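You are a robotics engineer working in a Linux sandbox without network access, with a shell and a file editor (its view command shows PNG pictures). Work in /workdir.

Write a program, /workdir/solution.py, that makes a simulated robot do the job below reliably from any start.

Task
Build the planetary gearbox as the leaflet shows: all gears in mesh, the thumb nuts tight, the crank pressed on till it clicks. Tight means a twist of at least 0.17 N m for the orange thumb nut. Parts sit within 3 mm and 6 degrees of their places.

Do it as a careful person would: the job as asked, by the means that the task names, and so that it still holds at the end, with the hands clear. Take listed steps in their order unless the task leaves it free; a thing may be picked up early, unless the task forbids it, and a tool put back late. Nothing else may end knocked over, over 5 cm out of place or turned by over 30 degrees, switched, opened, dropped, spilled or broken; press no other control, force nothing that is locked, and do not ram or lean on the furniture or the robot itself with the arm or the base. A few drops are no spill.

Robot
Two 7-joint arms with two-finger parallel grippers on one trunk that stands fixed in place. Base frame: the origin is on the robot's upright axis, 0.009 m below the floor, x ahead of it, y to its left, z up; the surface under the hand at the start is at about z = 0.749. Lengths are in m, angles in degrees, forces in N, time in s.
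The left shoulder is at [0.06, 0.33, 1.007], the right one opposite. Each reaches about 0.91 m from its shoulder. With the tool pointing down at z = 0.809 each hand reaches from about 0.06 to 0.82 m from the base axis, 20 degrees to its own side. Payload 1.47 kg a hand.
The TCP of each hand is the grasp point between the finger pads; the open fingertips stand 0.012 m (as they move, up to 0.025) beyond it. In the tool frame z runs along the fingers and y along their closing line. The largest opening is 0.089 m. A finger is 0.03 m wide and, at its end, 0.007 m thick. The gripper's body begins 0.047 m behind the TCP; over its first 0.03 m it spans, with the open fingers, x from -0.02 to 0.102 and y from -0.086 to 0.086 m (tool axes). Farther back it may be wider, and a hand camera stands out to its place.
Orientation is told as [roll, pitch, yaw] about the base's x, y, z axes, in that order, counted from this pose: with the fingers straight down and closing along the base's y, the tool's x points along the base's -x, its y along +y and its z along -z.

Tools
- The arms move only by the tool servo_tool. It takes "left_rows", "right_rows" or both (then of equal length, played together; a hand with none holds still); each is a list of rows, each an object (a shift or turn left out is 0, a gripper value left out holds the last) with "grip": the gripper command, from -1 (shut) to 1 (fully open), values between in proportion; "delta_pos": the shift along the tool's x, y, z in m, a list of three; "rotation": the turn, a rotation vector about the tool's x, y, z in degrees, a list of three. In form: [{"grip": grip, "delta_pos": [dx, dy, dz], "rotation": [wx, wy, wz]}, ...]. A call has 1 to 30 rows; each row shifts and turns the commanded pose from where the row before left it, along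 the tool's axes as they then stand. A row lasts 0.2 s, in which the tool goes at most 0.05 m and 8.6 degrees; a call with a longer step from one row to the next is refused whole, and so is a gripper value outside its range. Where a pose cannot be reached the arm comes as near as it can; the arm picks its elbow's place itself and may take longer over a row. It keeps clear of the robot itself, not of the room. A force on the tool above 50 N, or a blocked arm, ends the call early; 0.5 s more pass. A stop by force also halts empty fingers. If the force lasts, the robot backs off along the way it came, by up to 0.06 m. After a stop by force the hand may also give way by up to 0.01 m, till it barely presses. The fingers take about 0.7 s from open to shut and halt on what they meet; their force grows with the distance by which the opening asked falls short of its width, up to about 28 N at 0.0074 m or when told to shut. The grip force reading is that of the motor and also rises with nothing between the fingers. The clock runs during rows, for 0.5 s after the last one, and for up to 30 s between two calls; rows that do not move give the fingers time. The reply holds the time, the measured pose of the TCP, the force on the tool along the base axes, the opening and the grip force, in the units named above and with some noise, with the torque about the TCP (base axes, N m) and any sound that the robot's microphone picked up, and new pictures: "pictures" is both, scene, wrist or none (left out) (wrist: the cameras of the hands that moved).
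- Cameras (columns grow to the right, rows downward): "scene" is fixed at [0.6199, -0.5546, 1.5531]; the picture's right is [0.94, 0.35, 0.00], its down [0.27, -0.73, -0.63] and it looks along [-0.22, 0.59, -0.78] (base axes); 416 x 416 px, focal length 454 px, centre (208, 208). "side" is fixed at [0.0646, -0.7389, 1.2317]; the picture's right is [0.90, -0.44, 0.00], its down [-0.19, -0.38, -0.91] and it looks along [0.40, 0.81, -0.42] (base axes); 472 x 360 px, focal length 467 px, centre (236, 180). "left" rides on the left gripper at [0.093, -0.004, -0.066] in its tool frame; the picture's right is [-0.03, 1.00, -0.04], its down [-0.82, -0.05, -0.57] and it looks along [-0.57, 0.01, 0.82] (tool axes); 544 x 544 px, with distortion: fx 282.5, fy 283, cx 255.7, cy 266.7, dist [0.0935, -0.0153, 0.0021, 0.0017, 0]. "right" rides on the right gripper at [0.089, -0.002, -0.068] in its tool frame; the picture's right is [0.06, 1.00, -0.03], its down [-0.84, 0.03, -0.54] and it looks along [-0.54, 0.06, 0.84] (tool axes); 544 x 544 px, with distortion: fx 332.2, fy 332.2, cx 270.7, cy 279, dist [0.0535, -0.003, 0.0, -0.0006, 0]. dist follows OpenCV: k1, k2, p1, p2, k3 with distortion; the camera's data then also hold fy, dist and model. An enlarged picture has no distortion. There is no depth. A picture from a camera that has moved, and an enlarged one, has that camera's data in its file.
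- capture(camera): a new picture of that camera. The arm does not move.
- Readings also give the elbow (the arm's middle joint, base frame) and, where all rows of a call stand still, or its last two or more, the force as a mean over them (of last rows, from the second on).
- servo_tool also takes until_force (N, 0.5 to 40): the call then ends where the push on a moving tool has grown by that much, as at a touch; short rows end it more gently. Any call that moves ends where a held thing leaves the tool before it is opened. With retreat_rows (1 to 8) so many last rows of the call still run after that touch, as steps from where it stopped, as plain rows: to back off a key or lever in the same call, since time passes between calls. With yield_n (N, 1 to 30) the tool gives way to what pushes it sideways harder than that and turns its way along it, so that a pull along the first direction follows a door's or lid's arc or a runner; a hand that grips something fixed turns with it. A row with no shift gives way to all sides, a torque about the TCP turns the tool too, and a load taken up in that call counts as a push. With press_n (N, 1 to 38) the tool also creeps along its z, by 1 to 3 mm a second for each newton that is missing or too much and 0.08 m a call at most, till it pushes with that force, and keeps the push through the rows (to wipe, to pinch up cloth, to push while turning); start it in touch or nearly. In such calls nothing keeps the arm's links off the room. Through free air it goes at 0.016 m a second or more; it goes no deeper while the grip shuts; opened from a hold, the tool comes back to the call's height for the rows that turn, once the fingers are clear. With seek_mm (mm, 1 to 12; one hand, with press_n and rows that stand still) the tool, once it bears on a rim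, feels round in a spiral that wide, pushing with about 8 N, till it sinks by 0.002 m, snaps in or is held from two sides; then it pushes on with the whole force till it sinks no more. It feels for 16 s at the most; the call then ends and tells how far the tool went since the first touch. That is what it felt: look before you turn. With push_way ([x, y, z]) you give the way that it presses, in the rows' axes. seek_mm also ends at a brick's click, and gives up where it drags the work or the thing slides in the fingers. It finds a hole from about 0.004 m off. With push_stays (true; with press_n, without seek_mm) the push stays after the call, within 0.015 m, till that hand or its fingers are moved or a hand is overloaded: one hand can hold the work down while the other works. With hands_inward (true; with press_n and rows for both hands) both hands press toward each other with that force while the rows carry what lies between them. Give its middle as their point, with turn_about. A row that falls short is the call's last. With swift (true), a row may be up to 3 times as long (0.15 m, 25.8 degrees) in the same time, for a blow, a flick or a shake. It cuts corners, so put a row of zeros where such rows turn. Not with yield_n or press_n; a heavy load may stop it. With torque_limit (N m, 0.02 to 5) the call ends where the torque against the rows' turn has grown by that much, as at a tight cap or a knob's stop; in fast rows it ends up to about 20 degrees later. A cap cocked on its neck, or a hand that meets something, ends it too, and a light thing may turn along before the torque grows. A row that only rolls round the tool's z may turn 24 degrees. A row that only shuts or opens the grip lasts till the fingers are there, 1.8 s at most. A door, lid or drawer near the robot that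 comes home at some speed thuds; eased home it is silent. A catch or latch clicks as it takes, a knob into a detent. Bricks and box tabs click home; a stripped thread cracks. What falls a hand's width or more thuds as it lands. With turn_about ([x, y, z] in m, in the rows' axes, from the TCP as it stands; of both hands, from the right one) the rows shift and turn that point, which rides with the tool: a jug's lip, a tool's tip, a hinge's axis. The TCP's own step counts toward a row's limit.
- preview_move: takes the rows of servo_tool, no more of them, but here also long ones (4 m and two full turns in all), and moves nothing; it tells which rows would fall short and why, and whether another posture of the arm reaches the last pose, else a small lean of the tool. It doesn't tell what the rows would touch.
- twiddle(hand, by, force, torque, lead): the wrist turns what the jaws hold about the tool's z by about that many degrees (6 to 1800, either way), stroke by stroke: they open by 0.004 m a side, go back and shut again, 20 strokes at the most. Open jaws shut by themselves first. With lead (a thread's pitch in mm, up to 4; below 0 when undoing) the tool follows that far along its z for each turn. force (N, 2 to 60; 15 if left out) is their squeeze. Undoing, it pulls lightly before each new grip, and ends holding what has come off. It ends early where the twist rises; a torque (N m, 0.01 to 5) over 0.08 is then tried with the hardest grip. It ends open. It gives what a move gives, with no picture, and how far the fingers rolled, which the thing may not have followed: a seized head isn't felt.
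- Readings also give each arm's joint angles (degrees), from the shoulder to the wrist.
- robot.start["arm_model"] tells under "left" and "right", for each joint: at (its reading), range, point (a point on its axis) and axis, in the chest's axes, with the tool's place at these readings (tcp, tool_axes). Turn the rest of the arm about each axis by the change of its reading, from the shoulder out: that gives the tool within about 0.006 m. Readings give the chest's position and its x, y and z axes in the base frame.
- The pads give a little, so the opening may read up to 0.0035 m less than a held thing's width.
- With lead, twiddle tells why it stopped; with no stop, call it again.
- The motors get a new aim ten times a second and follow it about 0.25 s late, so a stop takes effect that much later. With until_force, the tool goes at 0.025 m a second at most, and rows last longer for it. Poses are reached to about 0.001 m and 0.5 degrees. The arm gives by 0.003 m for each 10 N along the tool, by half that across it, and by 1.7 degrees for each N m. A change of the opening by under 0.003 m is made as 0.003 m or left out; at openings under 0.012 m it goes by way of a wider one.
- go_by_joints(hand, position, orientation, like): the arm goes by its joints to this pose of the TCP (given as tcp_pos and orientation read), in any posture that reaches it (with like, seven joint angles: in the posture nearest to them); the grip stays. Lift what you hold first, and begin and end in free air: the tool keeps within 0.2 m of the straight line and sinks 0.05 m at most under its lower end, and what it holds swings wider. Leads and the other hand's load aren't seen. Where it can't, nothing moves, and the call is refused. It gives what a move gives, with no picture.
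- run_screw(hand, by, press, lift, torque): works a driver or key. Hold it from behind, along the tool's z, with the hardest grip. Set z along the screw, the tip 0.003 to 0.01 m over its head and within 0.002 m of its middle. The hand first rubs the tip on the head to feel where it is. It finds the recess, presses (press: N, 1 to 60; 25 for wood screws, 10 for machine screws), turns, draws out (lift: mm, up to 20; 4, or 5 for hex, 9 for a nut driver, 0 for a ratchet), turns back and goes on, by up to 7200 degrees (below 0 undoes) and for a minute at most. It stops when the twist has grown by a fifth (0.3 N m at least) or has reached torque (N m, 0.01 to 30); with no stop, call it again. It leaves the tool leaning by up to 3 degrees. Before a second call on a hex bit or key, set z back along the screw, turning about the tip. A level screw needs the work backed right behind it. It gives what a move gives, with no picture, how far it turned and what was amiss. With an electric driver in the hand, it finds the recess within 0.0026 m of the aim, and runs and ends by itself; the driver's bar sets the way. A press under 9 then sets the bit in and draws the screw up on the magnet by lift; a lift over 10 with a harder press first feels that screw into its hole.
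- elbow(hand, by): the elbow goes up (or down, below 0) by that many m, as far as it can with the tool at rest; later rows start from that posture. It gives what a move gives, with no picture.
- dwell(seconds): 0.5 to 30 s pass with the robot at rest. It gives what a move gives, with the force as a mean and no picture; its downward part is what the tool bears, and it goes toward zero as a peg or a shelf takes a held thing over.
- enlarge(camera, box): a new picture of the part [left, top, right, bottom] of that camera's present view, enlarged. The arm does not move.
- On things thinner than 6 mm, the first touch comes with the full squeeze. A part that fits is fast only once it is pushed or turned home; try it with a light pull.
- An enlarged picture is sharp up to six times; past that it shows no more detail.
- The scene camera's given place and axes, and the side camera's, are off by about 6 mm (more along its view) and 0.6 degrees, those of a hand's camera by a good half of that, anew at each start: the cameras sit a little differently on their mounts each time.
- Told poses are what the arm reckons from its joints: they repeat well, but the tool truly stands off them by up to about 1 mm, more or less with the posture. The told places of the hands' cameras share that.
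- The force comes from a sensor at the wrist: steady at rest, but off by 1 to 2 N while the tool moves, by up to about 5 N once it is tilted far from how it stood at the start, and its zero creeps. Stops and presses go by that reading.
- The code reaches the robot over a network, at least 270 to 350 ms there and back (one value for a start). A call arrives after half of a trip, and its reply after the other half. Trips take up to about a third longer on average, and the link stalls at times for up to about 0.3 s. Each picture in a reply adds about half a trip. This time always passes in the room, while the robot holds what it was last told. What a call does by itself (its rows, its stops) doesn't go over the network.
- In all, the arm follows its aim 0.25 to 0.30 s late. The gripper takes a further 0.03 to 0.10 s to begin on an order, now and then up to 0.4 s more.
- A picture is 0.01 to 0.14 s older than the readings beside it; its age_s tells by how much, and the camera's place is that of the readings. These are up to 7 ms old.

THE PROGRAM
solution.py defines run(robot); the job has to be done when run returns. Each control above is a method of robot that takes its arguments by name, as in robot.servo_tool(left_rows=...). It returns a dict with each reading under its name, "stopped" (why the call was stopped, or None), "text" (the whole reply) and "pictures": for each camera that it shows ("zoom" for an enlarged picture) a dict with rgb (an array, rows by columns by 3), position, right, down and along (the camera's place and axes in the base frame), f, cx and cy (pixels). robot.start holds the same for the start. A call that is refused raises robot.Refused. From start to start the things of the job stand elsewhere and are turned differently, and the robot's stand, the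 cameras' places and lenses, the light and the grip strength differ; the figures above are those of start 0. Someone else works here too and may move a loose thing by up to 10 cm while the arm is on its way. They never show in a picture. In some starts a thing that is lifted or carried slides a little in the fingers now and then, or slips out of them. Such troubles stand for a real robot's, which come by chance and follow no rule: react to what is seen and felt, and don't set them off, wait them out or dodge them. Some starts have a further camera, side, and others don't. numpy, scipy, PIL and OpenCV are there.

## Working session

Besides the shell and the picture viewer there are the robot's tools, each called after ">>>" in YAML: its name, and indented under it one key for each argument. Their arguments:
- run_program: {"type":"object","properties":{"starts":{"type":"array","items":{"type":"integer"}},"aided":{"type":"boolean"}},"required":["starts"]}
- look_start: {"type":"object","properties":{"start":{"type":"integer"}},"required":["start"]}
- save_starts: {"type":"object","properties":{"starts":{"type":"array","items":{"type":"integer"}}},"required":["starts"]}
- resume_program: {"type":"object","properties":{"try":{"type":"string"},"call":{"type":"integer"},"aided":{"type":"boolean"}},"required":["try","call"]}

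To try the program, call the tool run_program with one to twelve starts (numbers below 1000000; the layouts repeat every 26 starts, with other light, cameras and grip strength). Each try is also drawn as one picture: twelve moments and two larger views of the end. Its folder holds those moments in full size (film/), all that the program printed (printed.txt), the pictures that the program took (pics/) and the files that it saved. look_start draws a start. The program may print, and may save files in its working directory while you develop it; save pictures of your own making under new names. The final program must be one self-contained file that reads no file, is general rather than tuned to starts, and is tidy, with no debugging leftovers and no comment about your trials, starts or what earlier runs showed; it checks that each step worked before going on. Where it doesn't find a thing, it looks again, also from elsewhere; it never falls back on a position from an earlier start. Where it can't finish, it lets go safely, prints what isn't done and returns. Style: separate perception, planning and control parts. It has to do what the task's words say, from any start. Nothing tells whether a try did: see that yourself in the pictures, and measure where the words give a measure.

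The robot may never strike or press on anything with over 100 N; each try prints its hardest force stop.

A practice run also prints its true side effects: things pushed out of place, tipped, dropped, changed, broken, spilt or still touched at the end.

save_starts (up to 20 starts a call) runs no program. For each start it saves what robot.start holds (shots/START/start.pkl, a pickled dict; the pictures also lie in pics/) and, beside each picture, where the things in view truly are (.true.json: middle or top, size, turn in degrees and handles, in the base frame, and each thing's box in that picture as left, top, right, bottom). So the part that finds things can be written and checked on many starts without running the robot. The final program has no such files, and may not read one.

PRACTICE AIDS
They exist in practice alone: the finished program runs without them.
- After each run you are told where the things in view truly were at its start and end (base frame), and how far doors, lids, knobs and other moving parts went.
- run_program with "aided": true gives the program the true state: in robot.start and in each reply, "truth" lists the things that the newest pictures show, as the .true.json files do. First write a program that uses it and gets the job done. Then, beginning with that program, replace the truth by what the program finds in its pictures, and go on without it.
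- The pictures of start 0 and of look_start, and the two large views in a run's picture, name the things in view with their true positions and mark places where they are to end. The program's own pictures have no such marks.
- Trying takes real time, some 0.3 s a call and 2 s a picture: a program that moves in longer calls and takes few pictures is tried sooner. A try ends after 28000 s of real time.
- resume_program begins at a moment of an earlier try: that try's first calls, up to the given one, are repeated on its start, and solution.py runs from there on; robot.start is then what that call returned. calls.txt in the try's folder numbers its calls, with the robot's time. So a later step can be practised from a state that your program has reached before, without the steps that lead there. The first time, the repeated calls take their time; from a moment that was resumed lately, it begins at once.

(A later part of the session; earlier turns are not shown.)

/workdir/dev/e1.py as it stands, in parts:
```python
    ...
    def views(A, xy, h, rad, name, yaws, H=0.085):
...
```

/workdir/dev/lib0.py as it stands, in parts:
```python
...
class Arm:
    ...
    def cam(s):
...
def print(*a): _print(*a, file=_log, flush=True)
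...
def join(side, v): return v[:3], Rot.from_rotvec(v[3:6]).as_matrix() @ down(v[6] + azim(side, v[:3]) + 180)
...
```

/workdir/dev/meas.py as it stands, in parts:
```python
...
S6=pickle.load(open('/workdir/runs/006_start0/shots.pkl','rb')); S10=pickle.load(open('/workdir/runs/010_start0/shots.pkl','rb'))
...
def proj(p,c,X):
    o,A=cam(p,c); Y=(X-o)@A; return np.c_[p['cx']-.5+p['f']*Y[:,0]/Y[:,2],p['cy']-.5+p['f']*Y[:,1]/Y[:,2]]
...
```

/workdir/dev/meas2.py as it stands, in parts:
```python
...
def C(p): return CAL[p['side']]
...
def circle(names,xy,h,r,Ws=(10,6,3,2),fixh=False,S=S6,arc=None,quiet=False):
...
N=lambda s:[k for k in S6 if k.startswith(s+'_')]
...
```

View /workdir/v/a.png

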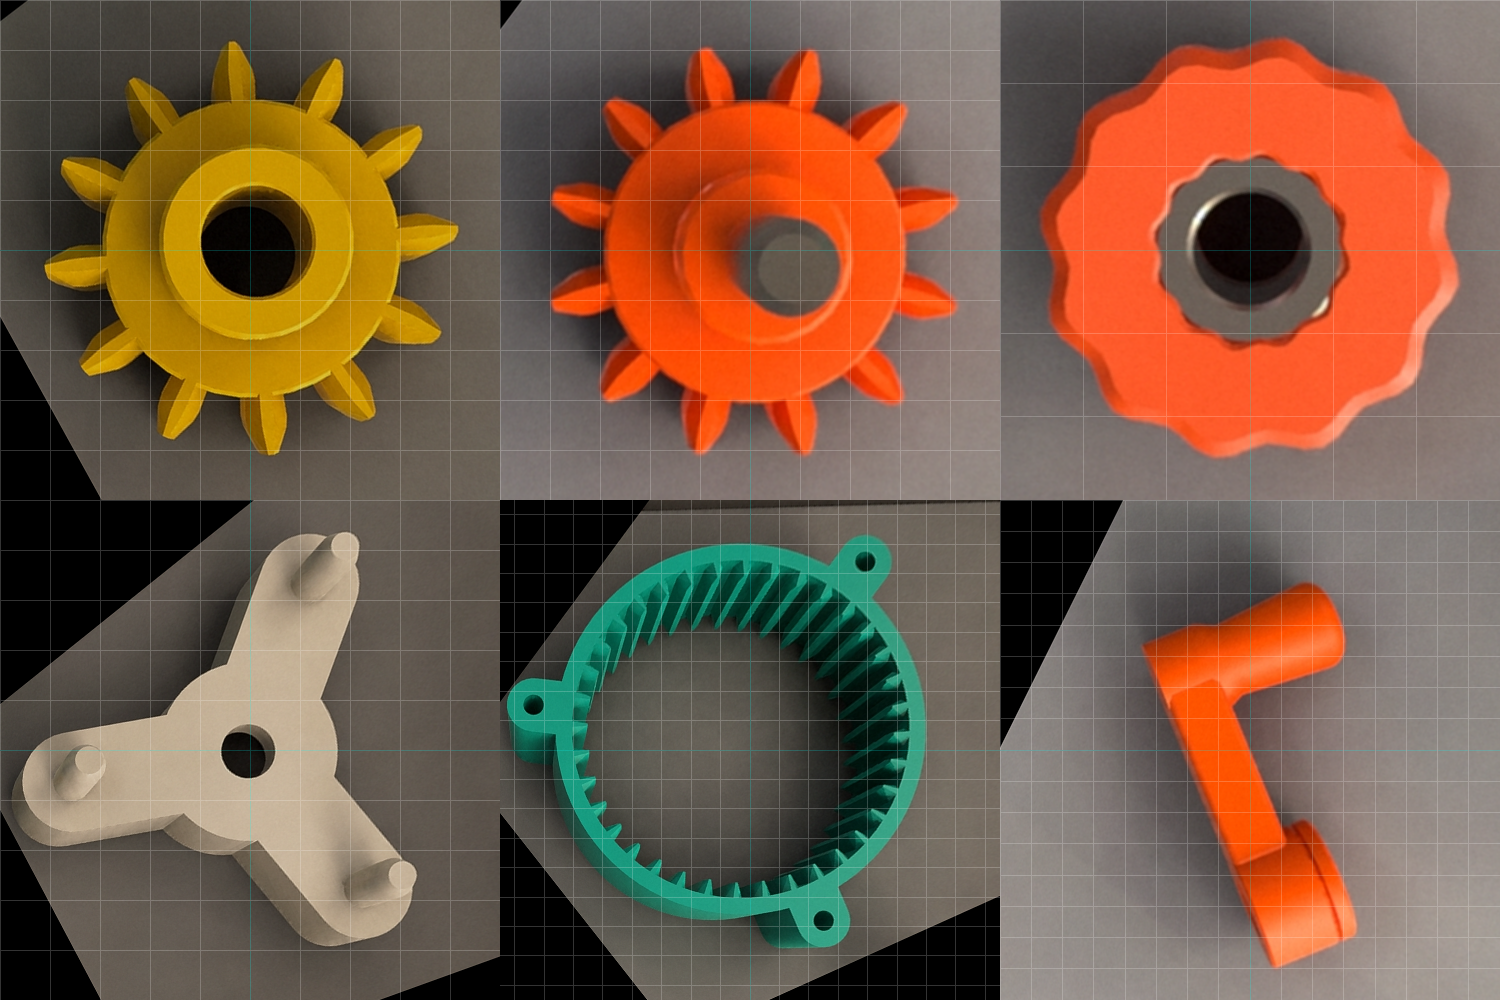

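```bash
cd /workdir && cat > dev/meas3.py <<'EOF'
import sys; sys.path.insert(0,'/workdir/dev')
from meas2 import *
rc=(367.30,317.69); circle(N('ring'),rc,24,63,(3,2)); circle(N('ring'),rc,24,57.5,(3,2))
def plane(p,o,ex,ey,half,n=500,grid=10):
    g=(np.arange(n)+.5)/n*2*half-half; X,Y=np.meshgrid(g,-g)
    P=np.array(o)+(X.reshape(-1,1)*ex+Y.reshape(-1,1)*ey)/1e3
    uv=proj(p,C(p),P).astype(np.float32).reshape(n,n,2)
    im=cv2.remap(p['rgb'],uv[...,0],uv[...,1],cv2.INTER_CUBIC)[...,::-1].copy(); o=im.copy()
    for t in np.arange(-(half//grid)*grid,half,grid):
        k=int((t+half)/2/half*n); c=(255,255,0) if t==0 else (0,255,255); cv2.line(o,(k,0),(k,n),c); cv2.line(o,(0,k),(n,k),c)
    return cv2.addWeighted(im,.75,o,.25,0)
a=np.arctan2(252.51-rc[1],395.44-rc[0]); ex=np.array([np.cos(a),np.sin(a),0]); ey=np.array([-ex[1],ex[0],0])
ims=[plane(S6['ring_top'],np.r_[rc,749.4+22]/1e3+ex*0.06,ex,ey,20,grid=5)]
for n,ax,dz,half,g,off in (('gripz_180_0.025',0,-0.01,45,10,0.0),('gripz_90_0.025',1,-0.01,45,10,0.012),('grip_180_0.025',0,-0.08,130,20,0),('grip_90_0.025',1,-0.06,100,20,0)):
    p=S10[n]; t,R,_=p['other']; ims.append(plane(p,t+R[:,2]*dz+R[:,0]*off,R[:,ax],-R[:,2],half,grid=g))
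p=S10['planet_under25']; t,R,_,c=p['other']; ims.append(plane(p,t+R[:,2]*0.0424-R[:,2]*0.01,R[:,1],-R[:,2],25,grid=5))
cv2.imwrite('v/a.png',np.vstack([np.hstack(ims[:3]),np.hstack(ims[3:])]))
EOF
python3 dev/meas3.py
```

```text
ring_top xy [367.27 317.69] h 23.95 r 63.02 med 0.07 [71, 105, 103]
ring_top xy [367.29 317.67] h 23.91 r 57.39 med 0.07 [76, 103, 105]
```

View /workdir/v/a.png

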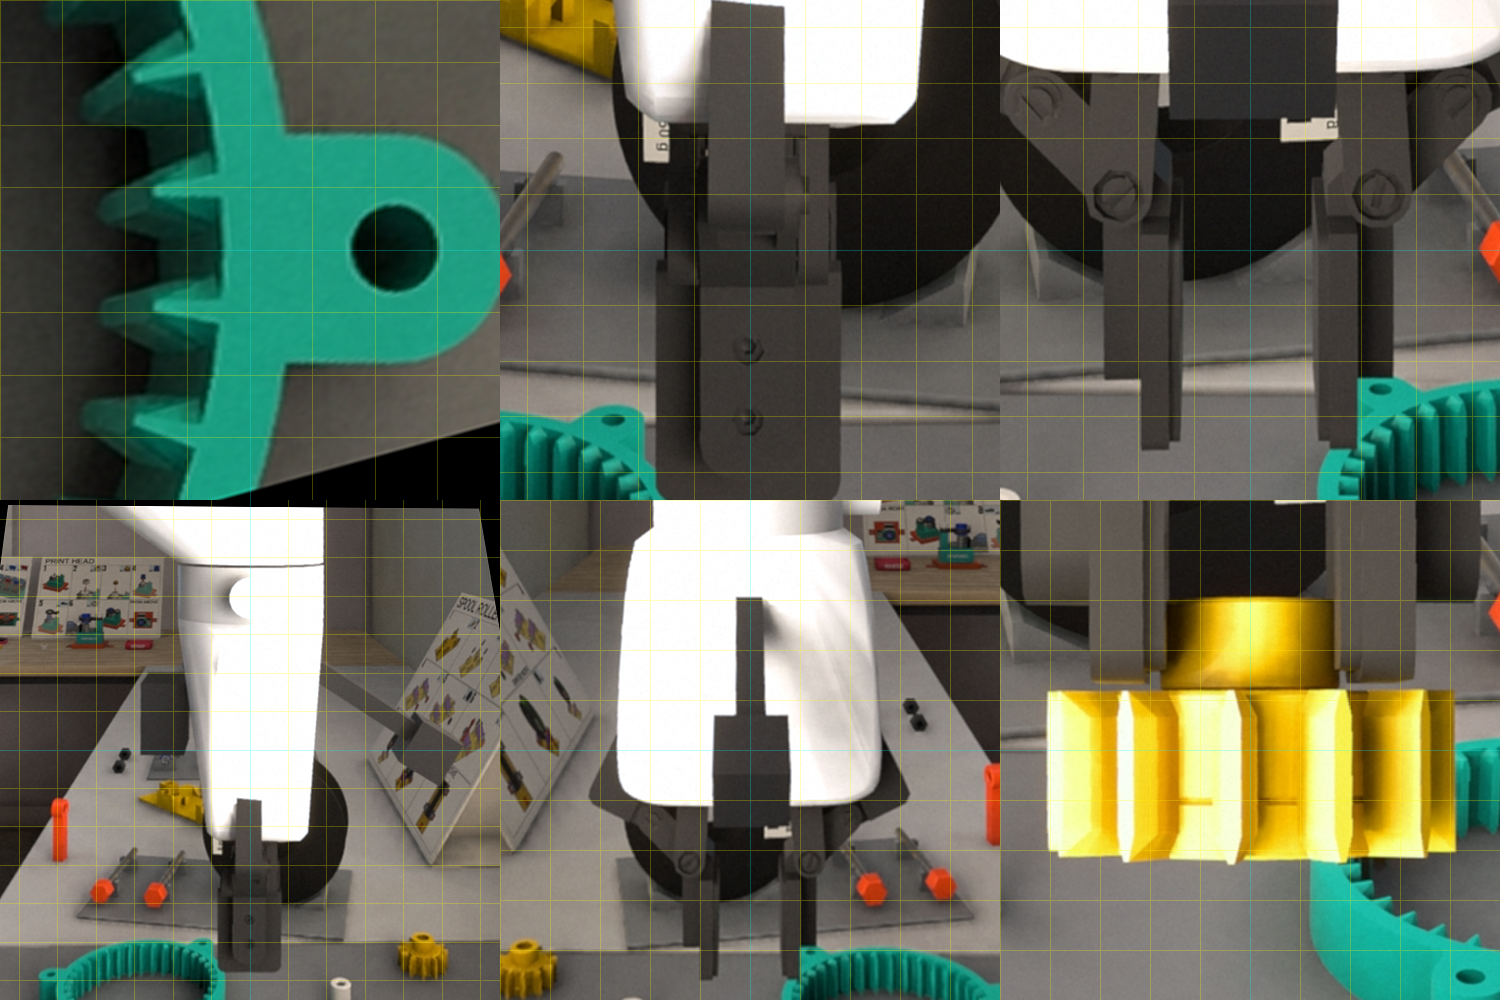

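```bash
cd /workdir && mkdir -p src && cat > src/10_geometry.py <<'EOF'
"""Builds the planetary gearbox of the leaflet with a two-armed robot.

The file has five parts: geometry and the models of the parts, perception (pictures to poses), planning
(poses to grasps and paths), control (the arms) and the job itself (the leaflet's steps, each one checked).
Lengths are in metres and angles in degrees; only the models are written down in millimetres.
A pose is a 4 x 4 matrix, in the base frame unless its name says otherwise.
"""
import itertools
from collections import namedtuple
from functools import lru_cache

import cv2
import numpy as np
from scipy.optimize import least_squares
from scipy.spatial import ConvexHull, cKDTree
from scipy.spatial.transform import Rotation

# ----------------------------------------------------------------------------------------------------------------
# Geometry
# ----------------------------------------------------------------------------------------------------------------

MM = 0.001
UP = np.array([0.0, 0.0, 1.0])
FINGERS_DOWN = np.diag([-1.0, 1.0, -1.0, 1.0])


def wrap(angle, period=360.0):
    return (angle + period / 2) % period - period / 2


def length(vectors):
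    return np.linalg.norm(vectors, axis=-1)


def unit(vectors):
    return vectors / np.maximum(length(vectors), 1e-12)[..., None]


def heading(vector):
    return np.degrees(np.arctan2(vector[..., 1], vector[..., 0]))


def toward(angle):
    """The level unit vector with this heading."""
    return np.array([np.cos(np.radians(angle)), np.sin(np.radians(angle)), 0.0])


def shift(vector):
    pose = np.eye(4)
    pose[:3, 3] = vector
    return pose


def turn(x=0.0, y=0.0, z=0.0):
    """The pose of a rotation vector."""
    pose = np.eye(4)
    pose[:3, :3] = cv2.Rodrigues(np.radians(np.array([x, y, z], float)))[0]
    return pose


def turn_of(pose):
    return Rotation.from_matrix(pose[:3, :3]).as_rotvec(degrees=True)


def inverse(pose):
    return np.linalg.inv(pose)


def apply(pose, points):
    return np.asarray(points) @ pose[:3, :3].T + pose[:3, 3]


def place_of(pose):
    return pose[..., :3, 3]


def placed(pose, point):
    """The pose with the same axes at another point."""
    return shift(point - place_of(pose)) @ pose


def raised(pose, height):
    return shift(height * UP) @ pose


def yaw_of(pose):
    return heading(pose[:3, 0])


def tilt_of(pose):
    return np.degrees(np.arccos(np.clip(pose[..., 2, 2], -1, 1)))


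def level(point, yaw=0.0):
    return shift(point) @ turn(z=yaw)


def swing(start, end):
    """The smallest rotation vector that takes one direction into another."""
    axis = np.cross(start, end)
    return unit(axis) * np.degrees(np.arctan2(length(axis), np.dot(start, end)))


EOF
cat > src/20_models.py <<'EOF'
# ----------------------------------------------------------------------------------------------------------------
# Models: each thing is a set of convex solids and of circles on their faces; its origin is under its axis
# ----------------------------------------------------------------------------------------------------------------

PLAIN, RED, TEAL, YELLOW, WHITE = 'plain', 'red', 'teal', 'yellow', 'white'
THIRDS = (0, 120, 240)
STUD_CIRCLE, PLANET_CIRCLE = 71, 36
PIN_TOP, STUD_TOP = 40, 75

# outward is 1 where the tint lies inside the circle, -1 where it lies around it; facing is 1 on a top face.
Circle = namedtuple('Circle', 'radius z tint outward facing at', defaults=(PLAIN, 1, 1, (0, 0)))


class Solid:
    def __init__(self, tint, corners_mm):
        self.tint = tint
        self.corners = np.array(corners_mm, float) * MM
        self.faces = np.unique(ConvexHull(self.corners).equations.round(7), axis=0)
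        self.middle = self.corners.mean(axis=0)
        self.radius = length(self.corners - self.middle).max()


class Shape:
    """period is the turn about z after which the shape looks the same, 0 for a round one."""

    def __init__(self, name, tint, period, solids, circles=()):
        self.name, self.tint, self.period, self.solids, self.circles = name, tint, period, solids, circles
        self.corners = np.vstack([solid.corners for solid in solids])
        self.height = self.corners[:, 2].max()
        self.middle = (self.corners.min(axis=0) + self.corners.max(axis=0)) / 2 * (UP if period < 360 else 1)
        self.radius = length(self.corners - self.middle).max()
        self.middles = np.array([solid.middle for solid in solids])
        self.radii = np.array([solid.radius for solid in solids])


def polar(radius, angle):
    return radius * toward(angle)[:2]


def turned(tint, profile, at=(0, 0), facets=36):
    """A solid of revolution from (radius, z) pairs."""
    fuller = 1 + (np.pi / facets) ** 2 / 3
    return Solid(tint, [(*(at + polar(radius * fuller, angle)), z)
                        for radius, z in profile for angle in np.arange(facets) * 360 / facets])


def spoke(tint, angle, corners):
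    """A solid from (radius, half width, z) corners, mirrored about the ray at this angle."""
    return Solid(tint, [(*(polar(radius, angle) + polar(side * half, angle + 90)), z)
                        for radius, half, z in corners for side in (-1, 1)])


def bar(tint, angle, start, end, half, height):
    return spoke(tint, angle, [(radius, half, z) for radius in (start, end) for z in (0, height)])


def gear_teeth(tint, height):
    flank = [(14.6, 1.75), (16.3, 2.1), (18, 1.8), (19.5, 1.1), (20.6, 0.4)]
    corners = [(radius, half, z) for radius, half in flank for z in (2, height - 2)]
    corners += [(radius, half, z) for radius, half in ((14.6, 0.6), (20.6, 0.15)) for z in (0, height)]
    return [spoke(tint, angle, corners) for angle in range(0, 360, 30)]


def base_shape():
    studs = [polar(STUD_CIRCLE, angle) for angle in THIRDS]
    solids = [turned(PLAIN, [(84, 0), (84, 12.4), (83.4, 13)], facets=120),
              turned(PLAIN, [(3.8, 13), (3.8, PIN_TOP - 2), (2.6, PIN_TOP)], facets=24)]
    solids += [turned(PLAIN, [(3, 13), (3, STUD_TOP - 1.7), (2, STUD_TOP)], at, 24) for at in studs]
    return Shape('gearbox base', PLAIN, 120, solids,
                 [Circle(2.6, PIN_TOP)] + [Circle(2, STUD_TOP, at=at) for at in studs])


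def bearing_shape():
    circles = [Circle(radius, z, RED, outward, facing)
               for z, facing in ((6.7, 1), (0.3, -1)) for radius, outward in ((9.4, 1), (5.95, -1))]
    return Shape('bearing', RED, 0, [turned(PLAIN, [(10.6, 0), (11, 0.4), (11, 6.6), (10.6, 7)])], circles)


def carrier_shape():
    pins = [polar(PLANET_CIRCLE, angle) for angle in THIRDS]
    solids = [turned(WHITE, [(18, 0), (18, 9.4)])] + [bar(WHITE, angle, 0, 36, 10, 9.4) for angle in THIRDS]
    solids += [turned(WHITE, [(10, 0), (10, 9.4)], at) for at in pins]
    solids += [turned(WHITE, [(3.8, 9.4), (3.8, 16.9), (2.6, 18.9)], at, 24) for at in pins]
    return Shape('planet carrier', WHITE, 120, solids, [Circle(5.4, 9.4, WHITE, -1), Circle(12, 0, WHITE, -1, -1)])


def ring_shape():
    lugs = [polar(STUD_CIRCLE, angle) for angle in THIRDS]
    wall = [(radius, half, z) for radius, half in ((57.3, 5.1), (62.92, 5.52)) for z in (0, 24)]
    tooth = [(radius, half, z) for radius, half in ((57.4, 3.2), (51.5, 0.9)) for z in (0, 21.5)]
    tooth += [(57.4, 1, 24), (51.5, 0.3, 24)]
    solids = [spoke(TEAL, angle, corners) for angle in range(5, 360, 10) for corners in (wall, tooth)]
    solids += [bar(TEAL, angle, 60, STUD_CIRCLE, 9, 24) for angle in THIRDS]
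    solids += [turned(TEAL, [(9, 0), (9, 24)], at) for at in lugs]
    return Shape('ring gear', TEAL, 120, solids, [Circle(3.4, 24, TEAL, -1, at=at) for at in lugs])


def planet_shape():
    solids = [turned(YELLOW, [(14.6, 0), (15, 0.4), (15, 15.6), (14.6, 16)]),
              turned(YELLOW, [(9, 16), (9, 24.6), (8.6, 25)])]
    return Shape('planet gear', YELLOW, 30, solids + gear_teeth(YELLOW, 16),
                 [Circle(5.1, 25), Circle(11.4, 0, facing=-1)])


def sun_shape():
    solids = [turned(RED, [(14.6, 0), (15, 0.4), (15, 17.3), (14.6, 17.7)]),
              turned(RED, [(8, 17.7), (8, 27.2), (7.6, 27.6)]),
              turned(PLAIN, [(3.8, 27.6), (3.8, 54), (2.6, 56)], facets=24)]
    return Shape('sun gear', RED, 30, solids + gear_teeth(RED, 17.7), [Circle(2.6, 56)])


def spacer_shape():
    circles = [Circle(radius, z, PLAIN, 1, facing) for radius, z, facing in
               ((7.25, 18, 1), (4.4, 18, 1), (3.3, 17.1, 1), (7.25, 0, -1), (4.4, 0, -1), (3.3, 0.9, -1))]
    return Shape('spacer', WHITE, 0, [turned(PLAIN, [(7.1, 0), (7.5, 0.4), (7.5, 17.6), (7.1, 18)])], circles)


def bridge_shape():
    ends = [polar(STUD_CIRCLE, angle) for angle in THIRDS]
    solids = [turned(TEAL, [(18, 0), (18, 9.2)])] + [bar(TEAL, angle, 0, STUD_CIRCLE, 9, 9.2) for angle in THIRDS]
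    solids += [turned(TEAL, [(9, 0), (9, 9.2)], at) for at in ends]
    return Shape('bridge', TEAL, 120, solids, [Circle(11.2, 9.2)] + [Circle(3.4, 9.2, at=at) for at in ends])


def nut_shape():
    lobe = [(radius - inset, half, z) for radius, half in ((11.3, 3), (12.2, 1.3), (12.5, 0.4))
            for inset, z in ((1, 0), (0, 1), (0, 10), (1, 11))]
    solids = [turned(RED, [(10.7, 0), (11.7, 1), (11.7, 10), (10.7, 11)])]
    return Shape('thumb nut', RED, 30, solids + [spoke(RED, angle, lobe) for angle in range(0, 360, 30)],
                 [Circle(5.6, 11, RED, -1)])


def crank_shape():
    return Shape('crank', RED, 360, [turned(RED, [(10, 0), (10, 14), (9.2, 15)]), bar(RED, 0, 0, 38, 7, 8.5),
                                     turned(RED, [(7.5, 0), (7.5, 8.5), (6.2, 10)], (38, 0)),
                                     turned(RED, [(6.2, 10), (7.3, 26), (6.6, 28.7), (4.5, 30)], (38, 0))])


BASE, BEARING, CARRIER, RING, PLANET = base_shape(), bearing_shape(), carrier_shape(), ring_shape(), planet_shape()
SUN, SPACER, BRIDGE, NUT, CRANK = sun_shape(), spacer_shape(), bridge_shape(), nut_shape(), crank_shape()
KIT = {BEARING: 5, CARRIER: 1, RING: 1, PLANET: 3, SUN: 1, SPACER: 3, BRIDGE: 1, NUT: 3, CRANK: 1}

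FULL_GAP = 0.089


def fingertip(gap):
    """How far the fingertips stand beyond the TCP at this opening; they swing on 55 mm links."""
    return np.sqrt(0.055 ** 2 - (gap / 2 - 0.009) ** 2) - 0.0298


def hand_boxes(gap):
    """The hand as boxes in the tool frame, each as its lowest and highest corner."""
    pad, tip = gap / 2 / MM, fingertip(gap) / MM
    finger = [((-15, pad, tip - 48), (15, pad + 7, tip)),
              ((-12, pad + 7, tip - 48), (12, pad + 14, tip - 12.5)),
              ((-13, pad + 2, tip - 56), (13, pad + 27, tip - 39)),
              ((-13, pad + 2, -70), (13, 63 + 0.55 * pad, tip - 56))]
    mirrored = [((x0, -y1, z0), (x1, -y0, z1)) for (x0, y0, z0), (x1, y1, z1) in finger]
    body = [((-22, -52, -78), (33, 52, -36)), ((-57, -52, -125), (40, 52, -78)),
            ((-42, -55, -200), (42, 55, -125)), ((33, -8, -125), (90, 8, -85)), ((72, -17, -102), (116, 17, -58))]
    return np.array(finger + mirrored + body) * MM


@lru_cache(maxsize=None)
def hand_shape(gap_mm):
    return Shape('hand', PLAIN, 360, [Solid(PLAIN, list(itertools.product(*box.T / MM)))
                                      for box in hand_boxes(gap_mm * MM)[:9]])


class Part:
    """A thing as last seen. fitted tells that it sits in the gearbox."""

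    def __init__(self, shape, pose):
        self.shape, self.pose, self.fitted = shape, pose, False

    @property
    def middle(self):
        return apply(self.pose, self.shape.middle)


EOF
cat > src/30_fit.py <<'EOF'
# ----------------------------------------------------------------------------------------------------------------
# Perception: fitting a model's outline to the edges in a picture
# ----------------------------------------------------------------------------------------------------------------

Outline = namedtuple('Outline', 'points normals tints')
Fit = namedtuple('Fit', 'pose score')


class View:
    """A picture without distortion. camera is its pose; hand is the gripper as it stands in the picture."""

    def __init__(self, rgb, camera, focal, centre, hand):
        self.camera, self.focal, self.centre, self.hand = camera, focal, np.asarray(centre) - 0.5, hand
        self.rgb = cv2.GaussianBlur(np.asarray(rgb, np.float32), (0, 0), 0.8)
        self.size = np.array(self.rgb.shape[1::-1])

    def local(self, points):
        return (points - place_of(self.camera)) @ self.camera[:3, :3]

    def project(self, points):
        local = self.local(points)
        return self.centre + self.focal * local[..., :2] / np.maximum(local[..., 2:], 1e-6)

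    def rays(self, pixels):
        return unit(np.c_[(pixels - self.centre) / self.focal, np.ones(len(pixels))] @ self.camera[:3, :3].T)

    def pixel_size(self, points):
        return np.maximum(self.local(points)[..., 2], 0.02) / self.focal

    def frames(self, points, margin=3):
        pixels = self.project(points)
        return np.all((pixels > margin) & (pixels < self.size - 1 - margin), axis=-1)


def tint_strength(rgb, tint):
    red, green, blue = rgb[..., 0], rgb[..., 1], rgb[..., 2]
    if tint == RED:
        return (red - green - 0.6 * np.abs(green - blue)) / (red + green + 20) * 1.5
    if tint == TEAL:
        return (np.minimum(green, 1.3 * blue) - red) / (red + green + 20)
    if tint == YELLOW:
        return (np.minimum(green, red) - blue - np.maximum(0.7 * red - green, 0)) / (green + blue + 20)
    return np.log((rgb.min(axis=-1) if tint == WHITE else rgb.mean(axis=-1)) + 15)


def hidden(eye, points, things, tints=None, slack=1.2 * MM):
    """Which points lie behind one of the things, or, given their tints, before a solid of the same colour."""
    result = np.zeros(len(points), bool)
    distances = length(points - eye)
    for thing in things:
        origin = apply(inverse(thing.pose), eye)
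        rays = unit(points - eye) @ thing.pose[:3, :3]
        offsets = thing.shape.middles - origin
        near = (offsets ** 2).sum(axis=1) - (rays @ offsets.T) ** 2 < thing.shape.radii ** 2
        for index in np.flatnonzero(near.any(axis=0)):
            solid, which = thing.shape.solids[index], np.flatnonzero(near[:, index] & ~result)
            slope = rays[which] @ solid.faces[:, :3].T + 1e-12
            reach = -(solid.faces[:, :3] @ origin + solid.faces[:, 3]) / slope
            enter = np.where(slope < 0, reach, 0).max(axis=1)
            matters = enter < distances[which] - slack
            if tints is not None and solid.tint != PLAIN:
                matters |= tints[which] == solid.tint
            result[which] = matters & (enter < np.where(slope > 0, reach, np.inf).min(axis=1))
    return result


def silhouette(view, shape, pose, spacing):
    starts, ends, tints = [], [], []
    for solid in shape.solids:
        corners = apply(pose, solid.corners)
        order = cv2.convexHull(view.project(corners).astype(np.float32), returnPoints=False)[:, 0]
        starts.append(corners[order])
        ends.append(corners[np.r_[order[1:], order[0]]])
        tints += [solid.tint] * len(order)
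    starts, ends = np.vstack(starts), np.vstack(ends)
    walked = np.r_[0, np.cumsum(length(ends - starts))]
    stations = np.arange(spacing / 2, walked[-1], spacing)
    edge = np.searchsorted(walked, stations) - 1
    share = (stations - walked[edge]) / np.diff(walked)[edge]
    along = unit(view.project(ends[edge]) - view.project(starts[edge]))
    return Outline(starts[edge] + (ends - starts)[edge] * share[:, None], along[:, ::-1] * [1, -1],
                   np.array(tints)[edge])


def circle_outline(view, circle, pose, spacing):
    angles = np.linspace(0, 2 * np.pi, max(12, int(2 * np.pi * circle.radius * MM / spacing)), endpoint=False)
    radial = np.c_[np.cos(angles), np.sin(angles), 0 * angles]
    points = apply(pose, (radial * circle.radius + [*circle.at, circle.z]) * MM)
    pixels = view.project(points)
    along = unit(np.roll(pixels, -1, axis=0) - np.roll(pixels, 1, axis=0))
    seen = unit(place_of(view.camera) - points) @ pose[:3, 2] * circle.facing > 0.2
    normals = along[:, ::-1] * [-1, 1] * circle.outward * circle.facing
    return Outline(points[seen], normals[seen], np.full(seen.sum(), circle.tint))


def outline(view, shape, pose, others=(), coarseness=1.0):
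    """The points of a shape's outline that the view should show, with their outward normals in the picture."""
    eye, pixel = place_of(view.camera), view.pixel_size(apply(pose, shape.middle))
    spacing = coarseness * max(1.5 * pixel, 0.3 * MM + shape.radius / 70)
    things = [view.hand, Part(shape, pose), *others]
    rim = silhouette(view, shape, pose, spacing)
    beside = rim.points + max(1.5 * pixel, 0.3 * MM) * rim.normals @ view.camera[:3, :2].T
    pieces = [rim] + [circle_outline(view, circle, pose, spacing) for circle in shape.circles]
    points, normals, tints = (np.concatenate(column) for column in zip(*pieces))
    covered = np.r_[hidden(eye, beside, things, rim.tints), hidden(eye, points[len(beside):], things, slack=2 * MM)]
    keep = view.frames(points) & ~covered
    return Outline(points[keep], normals[keep], tints[keep])


def search(view, shape, guesses, radius, others=()):
    """The guessed poses, each slid level by up to radius to where it suits the picture best; the best first."""
    pixel = view.pixel_size(apply(guesses[0], shape.middle))
    shrink = max(1.0, (0.25 * MM + max(shape.radius / 120, radius / 60)) / pixel)
    small = cv2.resize(view.rgb, None, fx=1 / shrink, fy=1 / shrink, interpolation=cv2.INTER_AREA)
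    span = int(np.ceil(radius / pixel / shrink))
    windows, fits = {}, []
    for tint in {piece.tint for piece in (*shape.solids, *shape.circles)}:
        strength = cv2.GaussianBlur(tint_strength(small, tint), (0, 0), 0.8)
        fall = -np.dstack(np.gradient(strength)[::-1])
        fall /= length(fall)[..., None] + 0.03
        fall = np.pad(fall, ((span + 1, span + 1), (span + 1, span + 1), (0, 0)))
        windows[tint] = np.lib.stride_tricks.sliding_window_view(fall, (2 * span + 1,) * 2, axis=(0, 1))
    for pose in guesses:
        edges = outline(view, shape, pose, others, coarseness=2)
        cells = np.round((view.project(edges.points) + 0.5) / shrink + 0.5).astype(int)
        total = np.zeros((2 * span + 1,) * 2)
        for tint, window in windows.items():
            mine = edges.tints == tint
            match = np.einsum('nkij,nk->nij', window[cells[mine, 1], cells[mine, 0]],
                              edges.normals[mine].astype(np.float32))
            total += (np.abs(match) if tint == PLAIN else np.maximum(match, -0.5 * match * (tint == WHITE))).sum(0)
        row, column = np.unravel_index(total.argmax(), total.shape)
        middle = apply(pose, shape.middle)
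        ray = view.rays(view.project(middle[None]) + shrink * np.array([column - span, row - span]))[0]
        moved = place_of(view.camera) + ray * (middle[2] - view.camera[2, 3]) / min(ray[2], -0.05)
        fits.append(Fit(shift(moved - middle) @ pose if total.any() else pose, total.max() / (len(cells) + 10)))
    return sorted(fits, key=lambda fit: -fit.score)


def edge_profiles(view, edges, span):
    """How strong an edge of the right colour lies at each pixel step along each outline point's normal."""
    steps = np.arange(-span - 3, span + 4)
    lines = view.project(edges.points)[:, None] + edges.normals[:, None] * steps[:, None]
    across = edges.normals[:, None, ::-1] * [1, -1]
    colours = sum(cv2.remap(view.rgb, (lines + side * across).astype(np.float32), None, cv2.INTER_LINEAR,
                            borderMode=cv2.BORDER_REPLICATE) for side in (-1, 0, 1)) / 3
    inner, outer = colours[:, 2:-4], colours[:, 4:-2]
    profiles = length(inner - outer) / (colours.mean(axis=(1, 2))[:, None] + 25)
    for tint in set(edges.tints) - {PLAIN}:
        mine = edges.tints == tint
        strength = tint_strength(colours[mine], tint)
        fall = strength[:, 1:-5] - strength[:, 5:-1]
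        profiles[mine] *= np.clip(fall / 0.12, 0.4 if tint == WHITE else 0.0, 1.0)
    return profiles


def nearest_edges(profiles, expected, width):
    """For each profile the place and strength of its best peak near the expected step."""
    before, here, after = profiles[:, :-2], profiles[:, 1:-1], profiles[:, 2:]
    steps = np.arange(here.shape[1]) - here.shape[1] // 2
    places = steps + np.clip((after - before) / (2 * (2 * here - before - after) + 1e-9), -0.5, 0.5)
    peaks = np.where((here >= before) & (here > after), here, 0)
    best = (peaks / (peaks + 0.3) * np.exp(-0.5 * ((places - expected[:, None]) / width) ** 2)).argmax(axis=1)
    rows = np.arange(len(best))
    return places[rows, best], peaks[rows, best]


def refine(views, shape, pose, spread, prior=None, axes=None, others=(), radius=1.5 * MM):
    """Pulls a pose onto the edges in the views. spread is how far it may differ from the prior: three shifts and
    three turns, along and about axes. The score is the share of the outline that then lies on an edge."""
    prior = pose if prior is None else prior
    axes = np.eye(3) if axes is None else axes
    spread = np.r_[spread[:3], np.radians(spread[3:])] + 1e-7
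    score = 0.0
    for radii in ((radius, radius, radius / 2), (radius / 2, 0.4 * MM, 0.25 * MM, 0.25 * MM)):
        sights = []
        for view in views:
            edges = outline(view, shape, pose, others)
            if len(edges.points) >= 12:
                pixel = view.pixel_size(apply(pose, shape.middle))
                profiles = edge_profiles(view, edges, int(2 * radii[0] / pixel) + 4)
                sights.append((view, apply(inverse(pose), edges.points), edges, pixel, profiles))
        if not sights:
            return Fit(pose, 0.0)
        for width in radii:
            middle = apply(pose, shape.middle)
            drift = np.r_[(middle - apply(prior, shape.middle)) @ axes,
                          np.radians(turn_of(pose @ inverse(prior))) @ axes]
            rows, wanted, matched = [np.diag(1 / spread)], [-drift / spread], []
            for view, model, edges, pixel, profiles in sights:
                points = apply(pose, model)
                now = ((view.project(points) - view.project(edges.points)) * edges.normals).sum(axis=1)
                tolerance = max(width / pixel, 1.0)
                found, strength = nearest_edges(profiles, now, tolerance)
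                miss = found - now
                local = view.local(points)
                pull = np.c_[edges.normals, -(edges.normals * local[:, :2]).sum(axis=1) / local[:, 2]]
                pull = pull * (view.focal / local[:, 2:]) @ view.camera[:3, :3].T
                trust = strength ** 2 / (strength ** 2 + 0.08 ** 2) / (1 + (2 * miss / tolerance) ** 2) ** 2
                weight = np.sqrt(trust * min(1.0, 60 / len(miss))) / max(0.4, 0.1 * MM / pixel)
                rows.append(np.c_[pull @ axes, np.cross(points - middle, pull) @ axes] * weight[:, None])
                wanted.append(miss * weight)
                matched.append((strength > 0.05) & (np.abs(miss) < max(0.9, 0.3 * MM / pixel)))
            step = np.linalg.lstsq(np.vstack(rows), np.concatenate(wanted), rcond=None)[0]
            pose = shift(middle + axes @ step[:3]) @ turn(*np.degrees(axes @ step[3:])) @ shift(-middle) @ pose
            score = np.concatenate(matched).mean()
    return Fit(pose, score)


def resting(height_spread):
    """The spread of a thing that rests on something level."""
    return np.array([0.05, 0.05, height_spread, 0, 0, 30])


def all_turns(shape, pose):
    """The pose turned about the upright through its middle, in steps fine enough for a search."""
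    period = shape.period if abs(pose[2, 2]) > 0.99 else 360
    middle = apply(pose, shape.middle)
    return [shift(middle) @ turn(z=angle) @ shift(-middle) @ pose
            for angle in np.arange(0, max(period, 1), 4 if shape.radius > 0.06 else 7.5)]


def locate(view, shape, guesses, radius, spread, others=()):
    """The best fit of a shape within radius of any of the guessed poses."""
    rough = search(view, shape, guesses, radius, others)
    return max((refine([view], shape, fit.pose, spread, others=others) for fit in rough[:2]),
               key=lambda fit: fit.score)


EOF
cat > dev/tools.py <<'EOF'
import glob,pickle,time,sys,os
exec(''.join(open(f).read() for f in sorted(glob.glob('/workdir/src/*.py'))))
np.set_printoptions(precision=2,suppress=True,linewidth=200)
def draw(view,fits,text='',others=()):
    im=np.clip(view.rgb,0,255).astype(np.uint8)[...,::-1].copy()
    for shape,pose in fits:
        o=outline(view,shape,pose,others)
        for u in view.project(o.points): cv2.circle(im,tuple(np.round(u*8).astype(int)),6,(255,0,255),-1,cv2.LINE_AA,3)
    cv2.putText(im,text,(4,18),0,0.6,(0,255,255),1,cv2.LINE_AA); return im
def mont(ims,cols,size,out='/workdir/v/a.png'):
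    ims=[cv2.resize(i,(size,size),interpolation=cv2.INTER_AREA) for i in ims]
    while len(ims)%cols: ims.append(ims[0]*0)
    cv2.imwrite(out,np.vstack([np.hstack(ims[i:i+cols]) for i in range(0,len(ims),cols)]))
EOF
cat > dev/t1.py <<'EOF'
exec(open('/workdir/dev/tools.py').read())
sys.path.insert(0,'/workdir/dev'); import meas2 as M
def V(p):
    o,A=M.cam(p,M.C(p)); T=np.eye(4); T[:3,:3]=A; T[:3,3]=o; H=np.eye(4); H[:3,:3]=p['R']; H[:3,3]=p['tcp']
    return View(p['rgb'],T,p['f'],(p['cx'],p['cy']),Part(hand_shape(round(p['gap']*1000)),H))
if __name__=='__main__':
  ims=[]
  for name,shape,xy in (('bearing',BEARING,(.481,-.103)),('spacer',SPACER,(.324,-.042)),('sun',SUN,(.339,-.303)),('bridge',BRIDGE,(.456,-.214)),('nut',NUT,(.39,-.123)),('crank',CRANK,(.565,-.10)),('planet',PLANET,(.446,.21)),('carrier',CARRIER,(.546,.229)),('ring',RING,(.367,.318)),('base',BASE,(.431,.039))):
    vs=[V(M.S6[k]) for k in M.N(name)]; zt=M.ZT[M.S6[name+'_0']['side']]/1e3
    g=level([xy[0]+.003,xy[1]-.002,zt]); gs=all_turns(shape,g); sp=resting(0.005)
    if shape is CRANK:
        gs=sum((all_turns(shape,raised(g,.0095)@turn(x=s)@shift(-shape.middle)) for s in (90,-90)),[]); sp=np.array([.05,.05,.002,10,10,30])
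    fs=[]
    for v in vs:
        t=time.time(); f=locate(v,shape,gs,0.012,sp); fs.append(f)
        print(name,(place_of(f.pose)-[0,0,zt])*1e3,'yaw %.2f score %.2f  %.2fs'%(wrap(yaw_of(f.pose),shape.period or 1),f.score,time.time()-t))
    f=refine(vs,shape,f.pose,np.array([.05,.05,.05,10,10,30])); print('   ALL',(place_of(f.pose)-[0,0,zt])*1e3,'tilt %.2f'%tilt_of(f.pose),f.score, f.pose[2,:3])
    ims+=[draw(v,[(shape,f.pose)]) for v in (vs[:1]+vs[2:] if shape is CRANK else vs[1:2])]
  mont(ims,4,480)
EOF
python3 dev/t1.py
```

```text
bearing [ 481.507 -102.318   -0.129] yaw 0.14 score 0.95  0.02s
bearing [ 481.028 -102.736   -0.19 ] yaw 0.25 score 0.93  0.02s
bearing [ 481.15  -102.331   -0.335] yaw 0.37 score 0.97  0.02s
   ALL [ 481.419 -102.355    0.008] tilt 0.69 0.8398607484769365 [ 0.002 -0.012  1.   ]
spacer [323.809 -41.784   0.351] yaw 0.10 score 0.92  0.02s
spacer [323.706 -41.69    0.341] yaw -0.02 score 0.92  0.02s
spacer [323.547 -41.923   0.418] yaw 0.41 score 0.96  0.02s
   ALL [323.599 -41.83    0.186] tilt 0.60 0.9239610963748894 [-0.008  0.006  1.   ]
sun [ 339.378 -302.735    0.086] yaw 14.51 score 0.95  0.06s
sun [ 339.534 -303.259   -0.319] yaw 14.61 score 0.82  0.05s
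sun [ 339.362 -302.408    0.52 ] yaw 14.39 score 0.80  0.05s
sun [ 339.358 -302.346    0.245] yaw 14.44 score 0.80  0.05s
   ALL [ 339.325 -302.652    0.323] tilt 0.15 0.7193932827735645 [ 0.002 -0.002  1.   ]
bridge [ 455.701 -214.12     0.364] yaw -8.69 score 0.98  0.09s
bridge [ 455.387 -213.959    0.061] yaw -8.78 score 0.97  0.10s
bridge [ 455.827 -213.92     0.042] yaw -8.75 score 0.97  0.11s
   ALL [ 455.662 -213.91     0.314] tilt 0.17 0.9332827899924185 [ 0.003 -0.001  1.   ]
nut [ 390.534 -122.828    1.321] yaw -9.60 score 0.97  0.05s
nut [ 389.88  -124.527    0.019] yaw -9.16 score 0.91  0.05s
nut [ 391.971 -123.654    0.247] yaw -9.64 score 0.90  0.05s
   ALL [ 390.54  -122.825    2.02 ] tilt 0.21 0.8031914893617021 [ 0.003 -0.002  1.   ]
crank [ 570.917 -119.554   13.787] yaw 111.46 score 0.69  0.30s
crank [ 571.38  -121.054    9.68 ] yaw 111.28 score 0.80  0.27s
crank [ 569.753 -121.855    8.167] yaw 110.73 score 0.68  0.27s
crank [ 570.985 -120.541   10.348] yaw 112.34 score 0.72  0.29s
   ALL [ 570.962 -120.652   10.41 ] tilt 90.31 0.6703958691910499 [-0.062  0.998 -0.005]
planet [446.426 209.988   0.661] yaw 5.60 score 0.88  0.06s
planet [446.535 210.321  -0.211] yaw 5.38 score 0.91  0.06s
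planet [446.094 210.541  -0.251] yaw 5.30 score 0.91  0.06s
   ALL [446.262 210.134   0.275] tilt 0.49 0.8852798894263995 [-0.008  0.004  1.   ]
carrier [546.22  229.177  -0.167] yaw -50.08 score 0.97  0.07s
carrier [545.961 229.621  -0.487] yaw -50.12 score 0.99  0.08s
carrier [546.551 229.416  -0.387] yaw -50.14 score 0.99  0.07s
   ALL [546.246 229.173   0.047] tilt 0.13 0.9762122598353157 [-0.002 -0.     1.   ]
ring [367.201 317.765   0.15 ] yaw 53.38 score 0.76  0.29s
ring [367.279 317.667  -0.02 ] yaw 53.30 score 0.59  0.32s
ring [367.25  317.613  -0.08 ] yaw 53.36 score 0.62  0.35s
   ALL [367.242 317.654  -0.009] tilt 0.08 0.6348270440251572 [-0.001  0.001  1.   ]
base [431.001  38.667   0.488] yaw 12.17 score 0.80  0.09s
base [431.121  38.588   0.57 ] yaw 11.95 score 0.81  0.11s
base [430.776  38.73    0.187] yaw 11.92 score 0.82  0.11s
base [431.115  38.9     0.247] yaw 12.11 score 0.77  0.12s
   ALL [430.937  38.647   0.349] tilt 0.12 0.7725587144622992 [-0.002 -0.     1.   ]
```

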